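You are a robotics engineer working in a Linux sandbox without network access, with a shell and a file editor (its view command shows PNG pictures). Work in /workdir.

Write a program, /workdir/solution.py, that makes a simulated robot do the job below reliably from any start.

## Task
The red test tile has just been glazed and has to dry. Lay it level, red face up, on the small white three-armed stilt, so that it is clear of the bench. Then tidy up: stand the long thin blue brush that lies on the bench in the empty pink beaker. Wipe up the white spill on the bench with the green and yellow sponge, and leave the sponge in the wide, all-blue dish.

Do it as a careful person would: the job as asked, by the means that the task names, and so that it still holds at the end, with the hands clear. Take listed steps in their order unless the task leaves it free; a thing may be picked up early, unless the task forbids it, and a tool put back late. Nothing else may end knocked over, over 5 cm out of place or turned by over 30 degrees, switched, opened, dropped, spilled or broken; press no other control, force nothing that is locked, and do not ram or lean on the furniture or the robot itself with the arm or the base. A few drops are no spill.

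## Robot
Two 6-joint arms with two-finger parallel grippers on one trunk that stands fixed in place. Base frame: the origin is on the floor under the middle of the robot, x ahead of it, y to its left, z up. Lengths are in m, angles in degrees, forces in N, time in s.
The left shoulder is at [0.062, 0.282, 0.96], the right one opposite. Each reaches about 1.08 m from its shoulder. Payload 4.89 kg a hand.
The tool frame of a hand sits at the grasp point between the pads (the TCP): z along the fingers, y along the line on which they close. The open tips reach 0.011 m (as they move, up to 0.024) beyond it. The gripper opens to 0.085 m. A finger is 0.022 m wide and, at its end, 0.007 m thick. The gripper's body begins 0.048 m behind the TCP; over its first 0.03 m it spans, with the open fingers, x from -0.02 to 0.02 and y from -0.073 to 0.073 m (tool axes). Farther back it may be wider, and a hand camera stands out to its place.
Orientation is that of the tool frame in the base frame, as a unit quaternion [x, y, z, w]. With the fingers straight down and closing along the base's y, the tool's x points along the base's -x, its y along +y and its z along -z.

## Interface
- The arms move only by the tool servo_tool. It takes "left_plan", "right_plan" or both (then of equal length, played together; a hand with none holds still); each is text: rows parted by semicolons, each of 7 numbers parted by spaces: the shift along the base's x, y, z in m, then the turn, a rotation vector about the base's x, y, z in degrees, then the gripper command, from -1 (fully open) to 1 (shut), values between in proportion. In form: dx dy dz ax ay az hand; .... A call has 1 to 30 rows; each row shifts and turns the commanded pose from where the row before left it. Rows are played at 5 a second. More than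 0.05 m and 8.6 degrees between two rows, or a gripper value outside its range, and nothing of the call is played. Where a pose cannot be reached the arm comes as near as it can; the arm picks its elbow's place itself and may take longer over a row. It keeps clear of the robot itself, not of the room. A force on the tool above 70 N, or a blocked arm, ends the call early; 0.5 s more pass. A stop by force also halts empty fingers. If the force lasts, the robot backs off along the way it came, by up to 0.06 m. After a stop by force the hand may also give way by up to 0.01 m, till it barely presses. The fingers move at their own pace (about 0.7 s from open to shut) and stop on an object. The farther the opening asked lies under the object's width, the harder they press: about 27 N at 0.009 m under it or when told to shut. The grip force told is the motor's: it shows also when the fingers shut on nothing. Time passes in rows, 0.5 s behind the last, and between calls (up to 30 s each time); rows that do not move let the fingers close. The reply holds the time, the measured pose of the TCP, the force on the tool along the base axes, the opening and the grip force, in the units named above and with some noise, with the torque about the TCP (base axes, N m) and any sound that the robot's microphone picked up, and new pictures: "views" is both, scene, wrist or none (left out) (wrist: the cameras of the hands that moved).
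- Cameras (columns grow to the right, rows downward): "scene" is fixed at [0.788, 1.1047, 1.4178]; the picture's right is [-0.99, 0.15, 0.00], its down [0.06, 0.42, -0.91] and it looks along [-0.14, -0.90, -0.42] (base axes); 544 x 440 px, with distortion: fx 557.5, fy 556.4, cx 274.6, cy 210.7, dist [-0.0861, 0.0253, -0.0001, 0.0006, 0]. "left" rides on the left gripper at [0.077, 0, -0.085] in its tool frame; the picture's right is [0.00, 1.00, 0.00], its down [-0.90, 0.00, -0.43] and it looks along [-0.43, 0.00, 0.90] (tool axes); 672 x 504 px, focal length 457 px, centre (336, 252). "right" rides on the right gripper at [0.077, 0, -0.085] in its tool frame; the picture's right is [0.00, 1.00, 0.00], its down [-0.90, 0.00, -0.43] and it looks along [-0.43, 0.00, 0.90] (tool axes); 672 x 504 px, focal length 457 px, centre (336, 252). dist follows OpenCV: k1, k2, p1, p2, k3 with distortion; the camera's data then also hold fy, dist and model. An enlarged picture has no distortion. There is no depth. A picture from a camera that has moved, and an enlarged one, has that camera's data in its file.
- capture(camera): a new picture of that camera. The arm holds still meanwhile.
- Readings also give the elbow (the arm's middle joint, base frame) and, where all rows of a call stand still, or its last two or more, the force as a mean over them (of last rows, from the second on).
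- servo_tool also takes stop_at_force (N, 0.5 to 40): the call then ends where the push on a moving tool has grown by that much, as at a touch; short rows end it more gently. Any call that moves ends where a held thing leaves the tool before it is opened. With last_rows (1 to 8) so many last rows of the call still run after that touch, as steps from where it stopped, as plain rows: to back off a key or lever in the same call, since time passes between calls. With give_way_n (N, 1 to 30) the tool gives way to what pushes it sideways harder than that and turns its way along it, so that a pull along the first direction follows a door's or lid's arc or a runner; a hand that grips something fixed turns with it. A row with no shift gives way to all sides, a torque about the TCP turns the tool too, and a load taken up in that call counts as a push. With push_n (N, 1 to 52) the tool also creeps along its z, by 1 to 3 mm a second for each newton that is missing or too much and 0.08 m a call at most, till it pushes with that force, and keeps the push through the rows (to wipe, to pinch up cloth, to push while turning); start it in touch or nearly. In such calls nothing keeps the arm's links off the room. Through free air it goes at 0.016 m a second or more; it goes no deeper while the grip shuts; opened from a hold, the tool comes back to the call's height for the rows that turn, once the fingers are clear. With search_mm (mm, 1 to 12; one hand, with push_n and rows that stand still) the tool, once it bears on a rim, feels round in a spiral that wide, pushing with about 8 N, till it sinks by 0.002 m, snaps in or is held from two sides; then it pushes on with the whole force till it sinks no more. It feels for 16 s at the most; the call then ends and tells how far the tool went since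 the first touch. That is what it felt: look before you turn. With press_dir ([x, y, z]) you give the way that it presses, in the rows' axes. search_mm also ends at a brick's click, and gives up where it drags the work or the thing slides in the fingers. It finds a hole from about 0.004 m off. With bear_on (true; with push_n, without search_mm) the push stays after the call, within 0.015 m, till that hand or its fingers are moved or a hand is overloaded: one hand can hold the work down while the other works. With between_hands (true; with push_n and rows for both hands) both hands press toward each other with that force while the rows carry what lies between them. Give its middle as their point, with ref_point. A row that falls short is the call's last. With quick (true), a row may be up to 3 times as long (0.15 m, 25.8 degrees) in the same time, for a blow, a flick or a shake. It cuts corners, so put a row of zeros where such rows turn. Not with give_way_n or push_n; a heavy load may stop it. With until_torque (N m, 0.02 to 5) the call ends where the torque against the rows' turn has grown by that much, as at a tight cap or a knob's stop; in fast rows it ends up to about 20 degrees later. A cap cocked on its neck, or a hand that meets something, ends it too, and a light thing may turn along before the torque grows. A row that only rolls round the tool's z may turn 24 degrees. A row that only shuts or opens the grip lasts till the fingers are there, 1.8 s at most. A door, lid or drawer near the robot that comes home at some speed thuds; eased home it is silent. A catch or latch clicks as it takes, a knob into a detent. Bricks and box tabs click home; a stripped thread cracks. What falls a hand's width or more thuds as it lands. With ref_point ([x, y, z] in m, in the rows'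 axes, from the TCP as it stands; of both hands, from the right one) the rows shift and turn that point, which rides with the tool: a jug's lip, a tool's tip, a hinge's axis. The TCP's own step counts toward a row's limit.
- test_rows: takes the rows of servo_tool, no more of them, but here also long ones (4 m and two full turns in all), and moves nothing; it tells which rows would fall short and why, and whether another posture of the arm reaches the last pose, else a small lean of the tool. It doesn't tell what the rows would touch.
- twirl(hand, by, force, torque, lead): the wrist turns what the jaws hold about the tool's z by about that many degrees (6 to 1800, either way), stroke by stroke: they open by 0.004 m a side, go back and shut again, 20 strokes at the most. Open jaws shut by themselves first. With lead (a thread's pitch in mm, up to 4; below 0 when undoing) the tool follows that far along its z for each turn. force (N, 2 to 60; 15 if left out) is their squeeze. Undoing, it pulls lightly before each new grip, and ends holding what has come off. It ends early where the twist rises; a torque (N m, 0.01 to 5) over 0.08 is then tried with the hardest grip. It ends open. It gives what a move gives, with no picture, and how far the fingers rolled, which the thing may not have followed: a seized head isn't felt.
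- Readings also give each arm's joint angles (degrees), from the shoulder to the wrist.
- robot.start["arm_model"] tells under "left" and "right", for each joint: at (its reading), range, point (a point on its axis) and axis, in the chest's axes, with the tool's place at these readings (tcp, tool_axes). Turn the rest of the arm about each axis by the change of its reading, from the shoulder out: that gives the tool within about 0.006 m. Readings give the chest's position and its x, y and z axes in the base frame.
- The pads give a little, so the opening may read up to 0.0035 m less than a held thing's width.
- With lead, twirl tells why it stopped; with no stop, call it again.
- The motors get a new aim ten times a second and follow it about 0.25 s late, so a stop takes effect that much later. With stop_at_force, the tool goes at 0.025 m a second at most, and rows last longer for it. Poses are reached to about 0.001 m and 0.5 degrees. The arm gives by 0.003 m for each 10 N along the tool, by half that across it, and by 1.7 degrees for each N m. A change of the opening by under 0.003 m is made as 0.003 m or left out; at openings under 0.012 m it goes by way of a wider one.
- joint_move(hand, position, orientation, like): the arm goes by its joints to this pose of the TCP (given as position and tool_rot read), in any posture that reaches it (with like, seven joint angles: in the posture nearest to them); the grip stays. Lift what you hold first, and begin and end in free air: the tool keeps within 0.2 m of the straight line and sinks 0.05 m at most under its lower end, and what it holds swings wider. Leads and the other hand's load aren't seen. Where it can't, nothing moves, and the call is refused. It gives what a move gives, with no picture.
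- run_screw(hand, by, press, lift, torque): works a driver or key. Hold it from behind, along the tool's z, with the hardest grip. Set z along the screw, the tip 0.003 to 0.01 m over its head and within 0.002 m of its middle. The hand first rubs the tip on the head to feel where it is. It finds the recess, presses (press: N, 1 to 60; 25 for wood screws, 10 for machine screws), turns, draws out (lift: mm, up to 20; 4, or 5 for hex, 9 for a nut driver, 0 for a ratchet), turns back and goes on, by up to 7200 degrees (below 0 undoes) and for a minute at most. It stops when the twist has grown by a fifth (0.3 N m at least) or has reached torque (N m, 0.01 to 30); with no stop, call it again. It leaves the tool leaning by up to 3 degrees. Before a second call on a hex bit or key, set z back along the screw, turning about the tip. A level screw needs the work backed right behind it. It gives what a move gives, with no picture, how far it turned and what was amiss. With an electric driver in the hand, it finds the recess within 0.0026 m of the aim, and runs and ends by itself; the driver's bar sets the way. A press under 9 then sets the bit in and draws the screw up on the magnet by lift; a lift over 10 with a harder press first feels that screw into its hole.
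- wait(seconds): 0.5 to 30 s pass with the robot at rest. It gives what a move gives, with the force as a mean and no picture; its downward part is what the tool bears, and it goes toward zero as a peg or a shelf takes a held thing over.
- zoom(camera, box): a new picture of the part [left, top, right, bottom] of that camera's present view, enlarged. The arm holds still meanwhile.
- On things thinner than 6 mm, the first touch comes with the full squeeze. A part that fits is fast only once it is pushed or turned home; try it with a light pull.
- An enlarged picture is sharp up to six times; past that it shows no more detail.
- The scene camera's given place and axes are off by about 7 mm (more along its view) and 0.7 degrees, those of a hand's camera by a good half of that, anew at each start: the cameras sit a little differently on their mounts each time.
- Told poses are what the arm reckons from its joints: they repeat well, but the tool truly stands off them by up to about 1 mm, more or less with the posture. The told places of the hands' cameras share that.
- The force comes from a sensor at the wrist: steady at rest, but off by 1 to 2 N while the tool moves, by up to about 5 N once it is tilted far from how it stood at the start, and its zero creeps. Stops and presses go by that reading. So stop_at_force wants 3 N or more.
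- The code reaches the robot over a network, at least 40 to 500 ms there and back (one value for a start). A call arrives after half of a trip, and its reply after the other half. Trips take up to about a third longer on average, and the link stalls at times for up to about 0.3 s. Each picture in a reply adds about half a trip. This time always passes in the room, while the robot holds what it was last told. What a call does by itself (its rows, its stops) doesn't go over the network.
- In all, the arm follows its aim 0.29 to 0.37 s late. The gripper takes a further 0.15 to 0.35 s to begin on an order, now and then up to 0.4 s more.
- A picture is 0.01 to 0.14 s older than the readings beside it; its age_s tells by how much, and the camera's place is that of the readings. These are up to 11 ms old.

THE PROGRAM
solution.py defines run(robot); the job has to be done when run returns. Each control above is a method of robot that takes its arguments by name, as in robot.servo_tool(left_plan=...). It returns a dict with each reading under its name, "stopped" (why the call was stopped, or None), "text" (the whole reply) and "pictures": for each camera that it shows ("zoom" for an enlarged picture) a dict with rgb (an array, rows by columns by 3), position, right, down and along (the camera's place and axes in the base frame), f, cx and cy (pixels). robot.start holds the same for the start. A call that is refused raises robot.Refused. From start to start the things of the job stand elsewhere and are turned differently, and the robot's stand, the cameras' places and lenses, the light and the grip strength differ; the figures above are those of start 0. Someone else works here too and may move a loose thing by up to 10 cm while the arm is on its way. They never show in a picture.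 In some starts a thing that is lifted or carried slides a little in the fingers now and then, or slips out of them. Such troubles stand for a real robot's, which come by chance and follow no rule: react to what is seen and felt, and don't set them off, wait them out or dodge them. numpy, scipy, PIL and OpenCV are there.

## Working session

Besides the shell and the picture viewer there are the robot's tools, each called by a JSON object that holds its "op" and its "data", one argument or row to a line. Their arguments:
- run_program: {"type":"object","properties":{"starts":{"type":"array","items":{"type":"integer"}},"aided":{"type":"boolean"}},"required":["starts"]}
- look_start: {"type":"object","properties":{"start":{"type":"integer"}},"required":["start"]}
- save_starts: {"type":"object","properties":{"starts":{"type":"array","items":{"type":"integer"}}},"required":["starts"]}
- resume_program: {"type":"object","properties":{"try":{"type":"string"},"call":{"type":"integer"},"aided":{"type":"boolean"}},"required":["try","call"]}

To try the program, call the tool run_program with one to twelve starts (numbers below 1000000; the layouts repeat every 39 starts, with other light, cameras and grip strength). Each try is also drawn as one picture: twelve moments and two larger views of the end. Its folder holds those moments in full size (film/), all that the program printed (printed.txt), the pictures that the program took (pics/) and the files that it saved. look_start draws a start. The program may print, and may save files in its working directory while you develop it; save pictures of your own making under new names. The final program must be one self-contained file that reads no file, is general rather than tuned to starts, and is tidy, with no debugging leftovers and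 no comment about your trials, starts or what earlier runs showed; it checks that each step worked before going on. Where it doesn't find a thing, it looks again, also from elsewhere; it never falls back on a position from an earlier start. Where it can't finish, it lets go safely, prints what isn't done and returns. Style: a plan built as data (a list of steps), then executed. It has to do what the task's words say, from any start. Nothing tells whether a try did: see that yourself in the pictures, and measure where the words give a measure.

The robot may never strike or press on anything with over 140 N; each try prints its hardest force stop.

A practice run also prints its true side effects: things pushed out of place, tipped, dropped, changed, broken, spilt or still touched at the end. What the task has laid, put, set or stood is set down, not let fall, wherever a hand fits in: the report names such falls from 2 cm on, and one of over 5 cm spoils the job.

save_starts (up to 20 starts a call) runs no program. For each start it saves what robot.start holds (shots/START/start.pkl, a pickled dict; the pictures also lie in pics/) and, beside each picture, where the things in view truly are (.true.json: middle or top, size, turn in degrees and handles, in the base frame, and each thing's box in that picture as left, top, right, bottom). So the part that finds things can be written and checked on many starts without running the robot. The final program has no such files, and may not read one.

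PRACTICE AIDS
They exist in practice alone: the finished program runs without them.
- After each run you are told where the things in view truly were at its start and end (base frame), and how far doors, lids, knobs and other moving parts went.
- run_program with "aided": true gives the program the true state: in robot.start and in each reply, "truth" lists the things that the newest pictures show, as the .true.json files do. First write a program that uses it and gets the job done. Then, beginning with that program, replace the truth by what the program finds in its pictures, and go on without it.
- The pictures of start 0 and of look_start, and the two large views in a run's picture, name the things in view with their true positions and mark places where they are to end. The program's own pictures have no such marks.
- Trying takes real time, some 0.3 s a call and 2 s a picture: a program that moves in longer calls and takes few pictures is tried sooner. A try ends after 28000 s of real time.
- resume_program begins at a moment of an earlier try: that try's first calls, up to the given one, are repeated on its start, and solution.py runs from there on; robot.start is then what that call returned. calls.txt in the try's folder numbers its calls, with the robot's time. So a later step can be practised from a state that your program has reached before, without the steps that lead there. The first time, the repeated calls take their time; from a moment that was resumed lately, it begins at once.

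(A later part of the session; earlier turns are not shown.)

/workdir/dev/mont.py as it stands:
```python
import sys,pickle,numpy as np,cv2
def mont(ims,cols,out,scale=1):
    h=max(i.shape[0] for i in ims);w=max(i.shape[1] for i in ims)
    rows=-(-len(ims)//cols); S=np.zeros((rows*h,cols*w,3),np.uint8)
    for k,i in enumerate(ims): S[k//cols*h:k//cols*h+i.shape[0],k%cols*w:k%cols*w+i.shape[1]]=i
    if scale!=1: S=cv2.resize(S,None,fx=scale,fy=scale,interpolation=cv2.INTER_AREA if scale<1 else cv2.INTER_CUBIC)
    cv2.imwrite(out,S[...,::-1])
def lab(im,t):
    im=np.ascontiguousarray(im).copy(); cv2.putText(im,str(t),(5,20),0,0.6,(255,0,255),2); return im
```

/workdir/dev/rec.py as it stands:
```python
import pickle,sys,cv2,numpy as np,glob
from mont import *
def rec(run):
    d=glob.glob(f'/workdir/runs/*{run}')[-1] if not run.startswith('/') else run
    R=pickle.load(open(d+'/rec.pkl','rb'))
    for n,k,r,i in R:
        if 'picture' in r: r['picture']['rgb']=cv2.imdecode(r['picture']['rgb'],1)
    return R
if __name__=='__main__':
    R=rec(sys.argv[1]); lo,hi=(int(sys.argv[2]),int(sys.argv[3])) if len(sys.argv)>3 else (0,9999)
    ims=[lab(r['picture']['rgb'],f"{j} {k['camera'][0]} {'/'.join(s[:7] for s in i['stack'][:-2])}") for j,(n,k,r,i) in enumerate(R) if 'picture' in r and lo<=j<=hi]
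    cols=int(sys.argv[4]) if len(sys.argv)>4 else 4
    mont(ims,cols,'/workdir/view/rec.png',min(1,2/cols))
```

{"op": "run_program", "data": {
  "starts": [4,9,24],
  "aided": true
}}

```text
start 4: the program ran to its end; ended at 286 s after 156 calls; force stops 0; side effects: none; picture: runs/010_start4/film.png
truly, at the start (base frame, m): glaze test tile middle [0.749, -0.075, 0.884], turned 127.0 degrees; kiln stilt middle [0.681, 0.021, 0.884], turned -26.0 degrees; underglaze brush middle [0.887, 0.161, 0.884], turned -162.0 degrees; bisque beaker middle [0.919, 0.459, 0.932], turned -156.0 degrees; sponge middle [0.903, -0.106, 0.896]; stoneware dish middle [0.918, -0.302, 0.895], turned 94.0 degrees; powdered enamel plaque middle [0.749, 0.18, 0.882], turned -80.0 degrees
truly, at the end (base frame, m): glaze test tile middle [0.673, 0.025, 0.892], turned 120.0 degrees; kiln stilt middle [0.681, 0.021, 0.884], turned -27.0 degrees; underglaze brush middle [0.929, 0.483, 0.972], turned 70.0 degrees; bisque beaker middle [0.919, 0.459, 0.932], turned -156.0 degrees; sponge middle [0.917, -0.303, 0.907]; stoneware dish middle [0.918, -0.302, 0.895], turned 94.0 degrees
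truly, parts that move: clay extruder ram slides from 0 (shut) to 75 (open) mm: -0 at the start, -0 to -0 on the way, -0 at the end; clay bench stamps drawer slides from 0 (shut) to 317 (open) mm: 0 at the start, 0 to 0 on the way, 0 at the end; clay extruder lever turns from 0 (shut) to 70 (open) degrees: -0 at the start, -0 to -0 on the way, -0 at the end; tile press lever turns from 0 (shut) to 70 (open) degrees: -0 at the start, -0 to -0 on the way, -0 at the end; tile press ram slides from 0 (shut) to 60 (open) mm: -0 at the start, -0 to -0 on the way, -0 at the end; clay bench cloths drawer slides from 0 (shut) to 317 (open) mm: 0 at the start, 0 to 0 on the way, 0 at the end; clay bench tools drawer slides from 0 (shut) to 317 (open) mm: 0 at the start, 0 to 0 on the way, 0 at the end; banding wheel top turns from 0 (shut) to 360 (open) degrees: -0 at the start, -0 to -0 on the way, -0 at the end

start 9: the program ran to its end; ended at 272 s after 155 calls; force stops 0; side effects: none; picture: runs/010_start9/film.png
truly, at the start (base frame, m): glaze test tile middle [0.587, -0.109, 0.884], turned 137.0 degrees; kiln stilt middle [0.636, 0.025, 0.884], turned 90.0 degrees; underglaze brush middle [0.783, 0.13, 0.884], turned 66.0 degrees; bisque beaker middle [0.726, 0.394, 0.932], turned 89.0 degrees; sponge middle [0.829, -0.097, 0.896]; stoneware dish middle [0.85, -0.418, 0.895], turned -150.0 degrees; powdered enamel plaque middle [0.676, 0.18, 0.882], turned -80.0 degrees
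truly, at the end (base frame, m): glaze test tile middle [0.637, 0.016, 0.892], turned 136.0 degrees; underglaze brush middle [0.726, 0.368, 0.973], turned -83.0 degrees; bisque beaker middle [0.726, 0.394, 0.932], turned 89.0 degrees; sponge middle [0.85, -0.417, 0.907]; stoneware dish middle [0.85, -0.418, 0.895], turned -150.0 degrees; clay slug middle [0.63, -0.55, 0.902], turned -90.0 degrees
truly, parts that move: clay extruder ram slides from 0 (shut) to 75 (open) mm: -0 at the start, -0 to -0 on the way, -0 at the end; clay extruder lever turns from 0 (shut) to 70 (open) degrees: -0 at the start, -0 to -0 on the way, -0 at the end; clay bench stamps drawer slides from 0 (shut) to 317 (open) mm: 0 at the start, 0 to 0 on the way, 0 at the end; tile press lever turns from 0 (shut) to 70 (open) degrees: -0 at the start, -0 to -0 on the way, -0 at the end; tile press ram slides from 0 (shut) to 60 (open) mm: -0 at the start, -0 to -0 on the way, -0 at the end; pug mill lid turns from 0 (shut) to 100 (open) degrees: -0 at the start, -0 to -0 on the way, -0 at the end; clay bench cloths drawer slides from 0 (shut) to 317 (open) mm: 0 at the start, 0 to 0 on the way, 0 at the end; banding wheel top turns from 0 (shut) to 360 (open) degrees: -0 at the start, -0 to -0 on the way, -0 at the end

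start 24: the program ran to its end; ended at 508 s after 305 calls; force stops 0; side effects: clay sponge was laid on the spill, not wiped over it; picture: runs/010_start24/film.png
truly, at the start (base frame, m): glaze test tile middle [0.773, 0.111, 0.884], turned 40.0 degrees; kiln stilt middle [0.56, 0.059, 0.884], turned -144.0 degrees; underglaze brush middle [0.699, 0.085, 0.884], turned 90.0 degrees; bisque beaker middle [0.68, 0.401, 0.932], turned -29.0 degrees; sponge middle [0.819, -0.018, 0.896]; stoneware dish middle [0.767, -0.461, 0.895], turned 5.0 degrees
truly, at the end (base frame, m): glaze test tile middle [0.566, 0.064, 0.892], turned 44.0 degrees; underglaze brush middle [0.693, 0.424, 0.972], turned 57.0 degrees; bisque beaker middle [0.68, 0.401, 0.932], turned -29.0 degrees; sponge middle [0.64, -0.09, 0.896]; stoneware dish middle [0.767, -0.461, 0.895], turned 5.0 degrees; underglaze pan middle [0.636, -0.33, 0.89], turned -90.0 degrees; clay bench stamps drawer middle [0.706, -0.271, 0.76], slid to 0.0 (shut 0.0, open 0.317); powdered enamel plaque middle [0.606, 0.23, 0.882], turned -80.0 degrees; clay bench cloths drawer middle [0.706, 0.171, 0.76], slid to 0.0 (shut 0.0, open 0.317); clay bench tests drawer middle [0.706, -0.271, 0.65], slid to 0.0 (shut 0.0, open 0.317); clay extruder ram middle [0.96, -0.13, 1.156], slid to -0.0 (shut 0.0, open 0.075); clay slug middle [0.58, -0.5, 0.902], turned -90.0 degrees; tile press ram middle [0.965, 0.15, 1.009], slid to -0.0 (shut 0.0, open 0.06); clay bench tools drawer middle [0.706, 0.171, 0.65], slid to 0.0 (shut 0.0, open 0.317)
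truly, parts that move: clay extruder ram slides from 0 (shut) to 75 (open) mm: -0 at the start, -0 to -0 on the way, -0 at the end; clay extruder lever turns from 0 (shut) to 70 (open) degrees: -0 at the start, -0 to -0 on the way, -0 at the end; tile press lever turns from 0 (shut) to 70 (open) degrees: -0 at the start, -0 to -0 on the way, -0 at the end; clay bench stamps drawer slides from 0 (shut) to 317 (open) mm: 0 at the start, 0 to 0 on the way, 0 at the end; tile press ram slides from 0 (shut) to 60 (open) mm: -0 at the start, -0 to -0 on the way, -0 at the end; pug mill lid turns from 0 (shut) to 100 (open) degrees: -0 at the start, -0 to -0 on the way, -0 at the end; clay bench cloths drawer slides from 0 (shut) to 317 (open) mm: 0 at the start, 0 to 0 on the way, 0 at the end; banding wheel top turns from 0 (shut) to 360 (open) degrees: -0 at the start, -0 to -0 on the way, -0 at the end
<run_path>.Trouble: no good grip on the sponge was found
```

```bash
cd /workdir; for d in runs/010_*; do echo $d; cut -c1-220 $d/log.txt; done
```

```text
runs/010_start24
[59] load tile 0.05 22.3 [0.59669588] [0.76111111] 0.6743715504805247 [-0.002  -0.      0.0025  0.      0.75   -0.    ]
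[65] load tile 0.05 22.6 [0.51706902] [0.76111111] 0.5775986141525209 [-3.000e-04  0.000e+00  9.000e-04  0.000e+00 -5.625e-01 -0.000e+00]
[68] lower tile False True -0.00029999999999996696 [ 0.  -0.3  0.7]
[86] load brush 0.007 22.9 [0.33815067] [0.4] 0.36372232011386324 [ 3.0000e-04  0.0000e+00 -9.0000e-04  0.0000e+00 -8.0625e+00 -0.0000e+00]
[90] The beaker is not where it was; looking for it.
[108] load brush 0.007 23.2 [0.33564911] [0.4] 0.4103299677371979 [ 2.9000e-03  0.0000e+00  2.0000e-03 -0.0000e+00  1.5375e+01 -0.0000e+00]
[111] lower brush False False -0.002888693439602852 [-0.8 -1.5 -0.1]
[119] stain 249
[134] load sponge 0.0425 5.4 [0.2574515] [0.45] 0.46666666865348816 [ 1.50e-03 -0.00e+00  3.50e-03 -0.00e+00  2.25e+00  0.00e+00]
[138] load sponge 0.0425 5.5 [0.23941502] [0.45] 0.4550938308238983 [-1.0e-04  0.0e+00  6.3e-03  0.0e+00  7.5e+00  0.0e+00]
[141] lower sponge False True 0.0024000000000000687 [ 0.1 -0.2  3.1]
[158] load sponge 0.0425 5.7 [0.12685254] [0.38333333] 0.3248656690120697 [-2.5000e-03 -0.0000e+00  4.0000e-03 -0.0000e+00  1.3125e+01  0.0000e+00]
[161] load sponge 0.0425 6.1 [0.12681542] [0.38333333] 0.3209080994129181 [-2.5000e-03 -0.0000e+00  4.0000e-03  0.0000e+00  1.3125e+01 -0.0000e+00]
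[164] lower sponge False True 0.0038000000000001366 [-0.3  0.4  2.1]
[181] load sponge 0.0425 5.4 [0.13271542] [0.36666667] 0.3217952847480774 [-2.60000e-03  0.00000e+00  4.60000e-03  0.00000e+00  1.25625e+01
 -0.00000e+00]
[184] load sponge 0.0425 6.1 [0.12466834] [0.36666667] 0.3124247193336487 [-2.0000e-03  0.0000e+00  5.0000e-03 -0.0000e+00  1.0875e+01 -0.0000e+00]
[187] lower sponge False True 0.0034999999999999476 [-0.7 -0.1  2.4]
[204] load sponge 0.0429 6.1 [0.1426302] [0.38333333] 0.29837650060653687 [-1.0000e-03  0.0000e+00  2.6000e-03 -0.0000e+00  7.6875e+00  0.0000e+00]
[207] load sponge 0.0429 5.9 [0.14090328] [0.38333333] 0.29969799518585205 [-1.70e-03  0.00e+00  2.20e-03  0.00e+00  9.75e+00 -0.00e+00]
[210] lower sponge False True 0.0023000000000000798 [0.  0.1 2.7]
[227] load sponge 0.0429 6.2 [0.13806662] [0.36666667] 0.3094532787799835 [-2.30000e-03  0.00000e+00  5.00000e-03 -0.00000e+00  1.03125e+01
  0.00000e+00]
[230] load sponge 0.0429 6.0 [0.14084707] [0.36666667] 0.3028649687767029 [-1.6000e-03 -0.0000e+00  4.2000e-03  0.0000e+00  9.1875e+00 -0.0000e+00]
[233] lower sponge False True 0.0030999999999998806 [0.1 0.4 2.3]
[250] load sponge 0.0429 5.7 [0.14463647] [0.36666667] 0.31988826394081116 [-2.60e-03  0.00e+00  7.10e-03 -0.00e+00  8.25e+00  0.00e+00]
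[253] load sponge 0.0429 6.2 [0.14492358] [0.36666667] 0.31743401288986206 [-3.00e-03 -0.00e+00  6.50e-03 -0.00e+00  9.75e+00  0.00e+00]
[256] lower sponge False True 0.0036000000000000476 [0.1 0.3 2.3]
[273] load sponge 0.0429 5.9 [0.11260072] [0.38333333] 0.3208194673061371 [-1.1000e-03  0.0000e+00  7.3000e-03 -0.0000e+00  7.6875e+00  0.0000e+00]
[276] load sponge 0.0429 5.5 [0.11539441] [0.36666667] 0.34200382232666016 [7.00e-04 0.00e+00 1.15e-02 0.00e+00 7.50e-01 0.00e+00]
[279] lower sponge False True 0.0040999999999999925 [-0.7 -0.3  2. ]
[296] load sponge 0.0429 5.8 [0.113454] [0.36666667] 0.3325756788253784 [-2.200e-03  0.000e+00  1.390e-02  0.000e+00  5.625e+00 -0.000e+00]
[299] load sponge 0.0429 5.6 [0.12772281] [0.36666667] 0.3165922164916992 [-2.50000e-03  0.00000e+00  5.40000e-03  0.00000e+00  1.14375e+01
 -0.00000e+00]
[302] lower sponge False True 0.0029000000000000137 [-0.4  0.3  3.1]
[305] Traceback (most recent call last):
  File "solution.py", line 1289, in run
    _run(_Spy(robot))
    ~~~~^^^^^^^^^^^^^
  File "solution.py", line 1246, in run
    worker.wipe()
    ~~~~~~~~~~~^^
  File "solution.py", line 1206, in wipe
    arm = self.hold("sponge", ["spill", "dish"])
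  File "solution.py", line 1076, in hold
    raise Trouble(f"no good grip on the {name} was found")
<run_path>.Trouble: no good grip on the sponge was found

[305] calls 305 pics 60 real 1614 cpu 22 clock [507.8]
runs/010_start4
[63] load tile 0.05 35.2 [0.49956539] [0.72777778] 0.5360964785019556 [-0.0015  0.      0.0015  0.      0.     -0.    ]
[69] load tile 0.05 34.7 [0.525551] [0.72777778] 0.5627901578942934 [ 6.0000e-04 -0.0000e+00 -1.0000e-03  0.0000e+00 -2.4375e+00  0.0000e+00]
[72] lower tile False True -1.1102230246251565e-16 [0.6 0.2 0.7]
[91] load brush 0.0072 34.6 [0.21357473] [0.28571429] 0.21779634377786092 [-2.e-03 -0.e+00  2.e-03 -0.e+00  3.e+00  0.e+00]
[98] load brush 0.0072 35.2 [0.16201304] [0.28571429] 0.1915115618280002 [-3.0000e-03 -0.0000e+00  3.0000e-03  0.0000e+00  4.3125e+00 -0.0000e+00]
[101] lower brush False True -0.0023181443953694814 [-2.3  0.9  0.8]
[109] stain 1600
[124] load sponge 0.0416 5.6 [0.18208003] [0.46666667] 0.43559086322784424 [-1.9e-03 -0.0e+00  8.9e-03  0.0e+00  4.5e+00 -0.0e+00]
[128] load sponge 0.0416 5.6 [0.14913671] [0.46666667] 0.45275720953941345 [-6.0000e-04  0.0000e+00  7.9000e-03 -0.0000e+00  3.9375e+00 -0.0000e+00]
[129] wipe 0.000500000000000167 [1.1 0.2 3.7]
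[130] [ 0.3 -1.7  3.8] 0.042 7.2
[131] [2.6 2.2 4. ] 0.042 7.1
[132] [-1.1  1.6  3. ] 0.042 7.5
[133] [ 0.2 -2.3  3.8] 0.042 7.5
[134] [1.9 2.8 3.7] 0.042 6.8
[135] [-0.5  2.3  3.4] 0.042 6.9
[136] [-0.5 -1.9  3.7] 0.042 7.0
[137] [2.5 2.9 3.3] 0.042 6.8
[142] stain 0
[149] load sponge 0.0416 6.4 [0.13465516] [0.46666667] 0.4268622398376465 [ 0.0036 -0.      0.0025 -0.      0.1875 -0.    ]
[152] lower sponge False True 0.0031000000000001027 [1.2 0.3 3. ]
[156] calls 156 pics 31 real 934 cpu 10 clock [286.0]
runs/010_start9
[62] load tile 0.0499 38.6 [0.57605964] [0.75] 0.58702252805233 [-0.   -0.    0.    0.   -0.75  0.  ]
[68] load tile 0.0499 38.8 [0.52838554] [0.74444444] 0.5706628734866778 [ 5.0000e-04 -0.0000e+00 -8.0000e-04 -0.0000e+00 -1.6875e+00  0.0000e+00]
[71] lower tile False True 0.0 [-0.2  0.4  0.7]
[90] load brush 0.0073 38.6 [0.38137031] [0.38571429] 0.38571428614003317 [ 0.  0.  0. -0.  3.  0.]
[97] load brush 0.0073 38.2 [0.36709106] [0.38571429] 0.38571428614003317 [ 2.e-03 -0.e+00 -1.e-03  0.e+00  6.e+00 -0.e+00]
[100] lower brush False True -0.003081825521496384 [ 2.  -1.5 -1.3]
[108] stain 1540
[122] load sponge 0.0416 6.1 [0.11666667] [0.38333333] 0.39454829692840576 [ 0.0029 -0.      0.0088 -0.      1.5     0.    ]
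[126] load sponge 0.0421 6.3 [0.11308774] [0.38333333] 0.408275306224823 [-1.0000e-04  0.0000e+00  8.4000e-03  0.0000e+00  5.4375e+00 -0.0000e+00]
[127] wipe 9.999999999998899e-05 [-0.6 -0.3  4.1]
[128] [2.4 0.  3. ] 0.0421 7.5
[129] [-3.   0.1  4.4] 0.0424 7.0
[130] [ 0.1 -2.6  3.5] 0.0424 7.2
[131] [2.3 0.4 3.5] 0.0421 7.3
[132] [-2.7 -0.4  3.7] 0.0424 7.2
[133] [-0.5 -2.9  3.5] 0.0424 7.3
[134] [2.1 0.  3.4] 0.0421 7.3
[135] [-3.3  0.3  4.1] 0.0424 7.0
[140] stain 0
[148] load sponge 0.0421 5.6 [0.16148624] [0.38333333] 0.3870377838611603 [ 0.0016 -0.      0.0033  0.      1.5    -0.    ]
[151] lower sponge False True 0.0028999999999999027 [-0.1 -0.1  2.5]
[155] calls 155 pics 31 real 880 cpu 11 clock [271.6]
```

View /workdir/runs/010_start4/film.png

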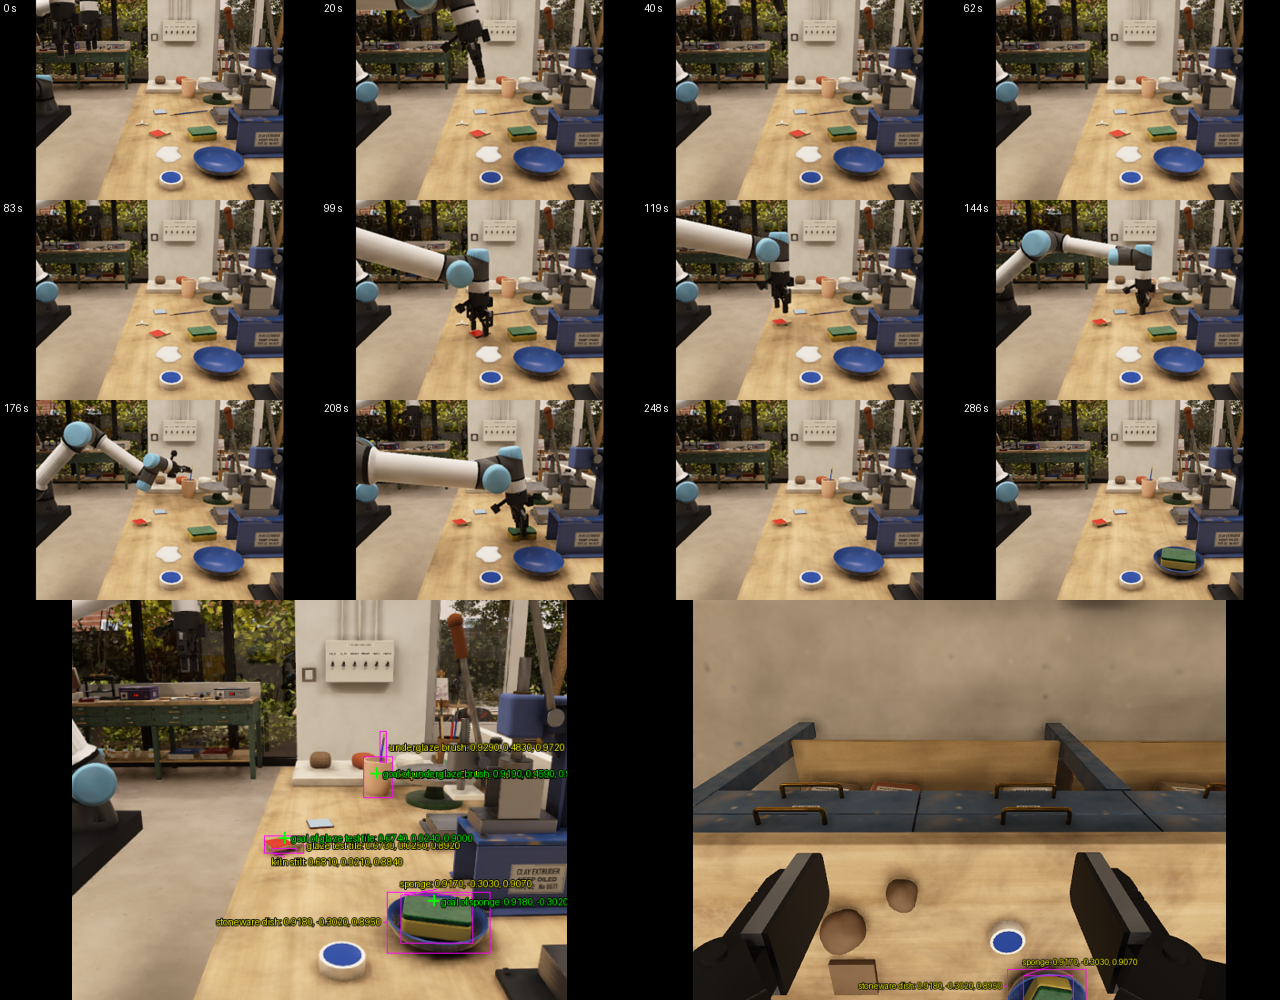

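```bash
cd /workdir/dev; python3 rec.py 010_start24 48 165 5; cp ../view/rec.png ../view/rec2.png; python3 rec.py 010_start4 50 200 5
```

```text
(no output)
```

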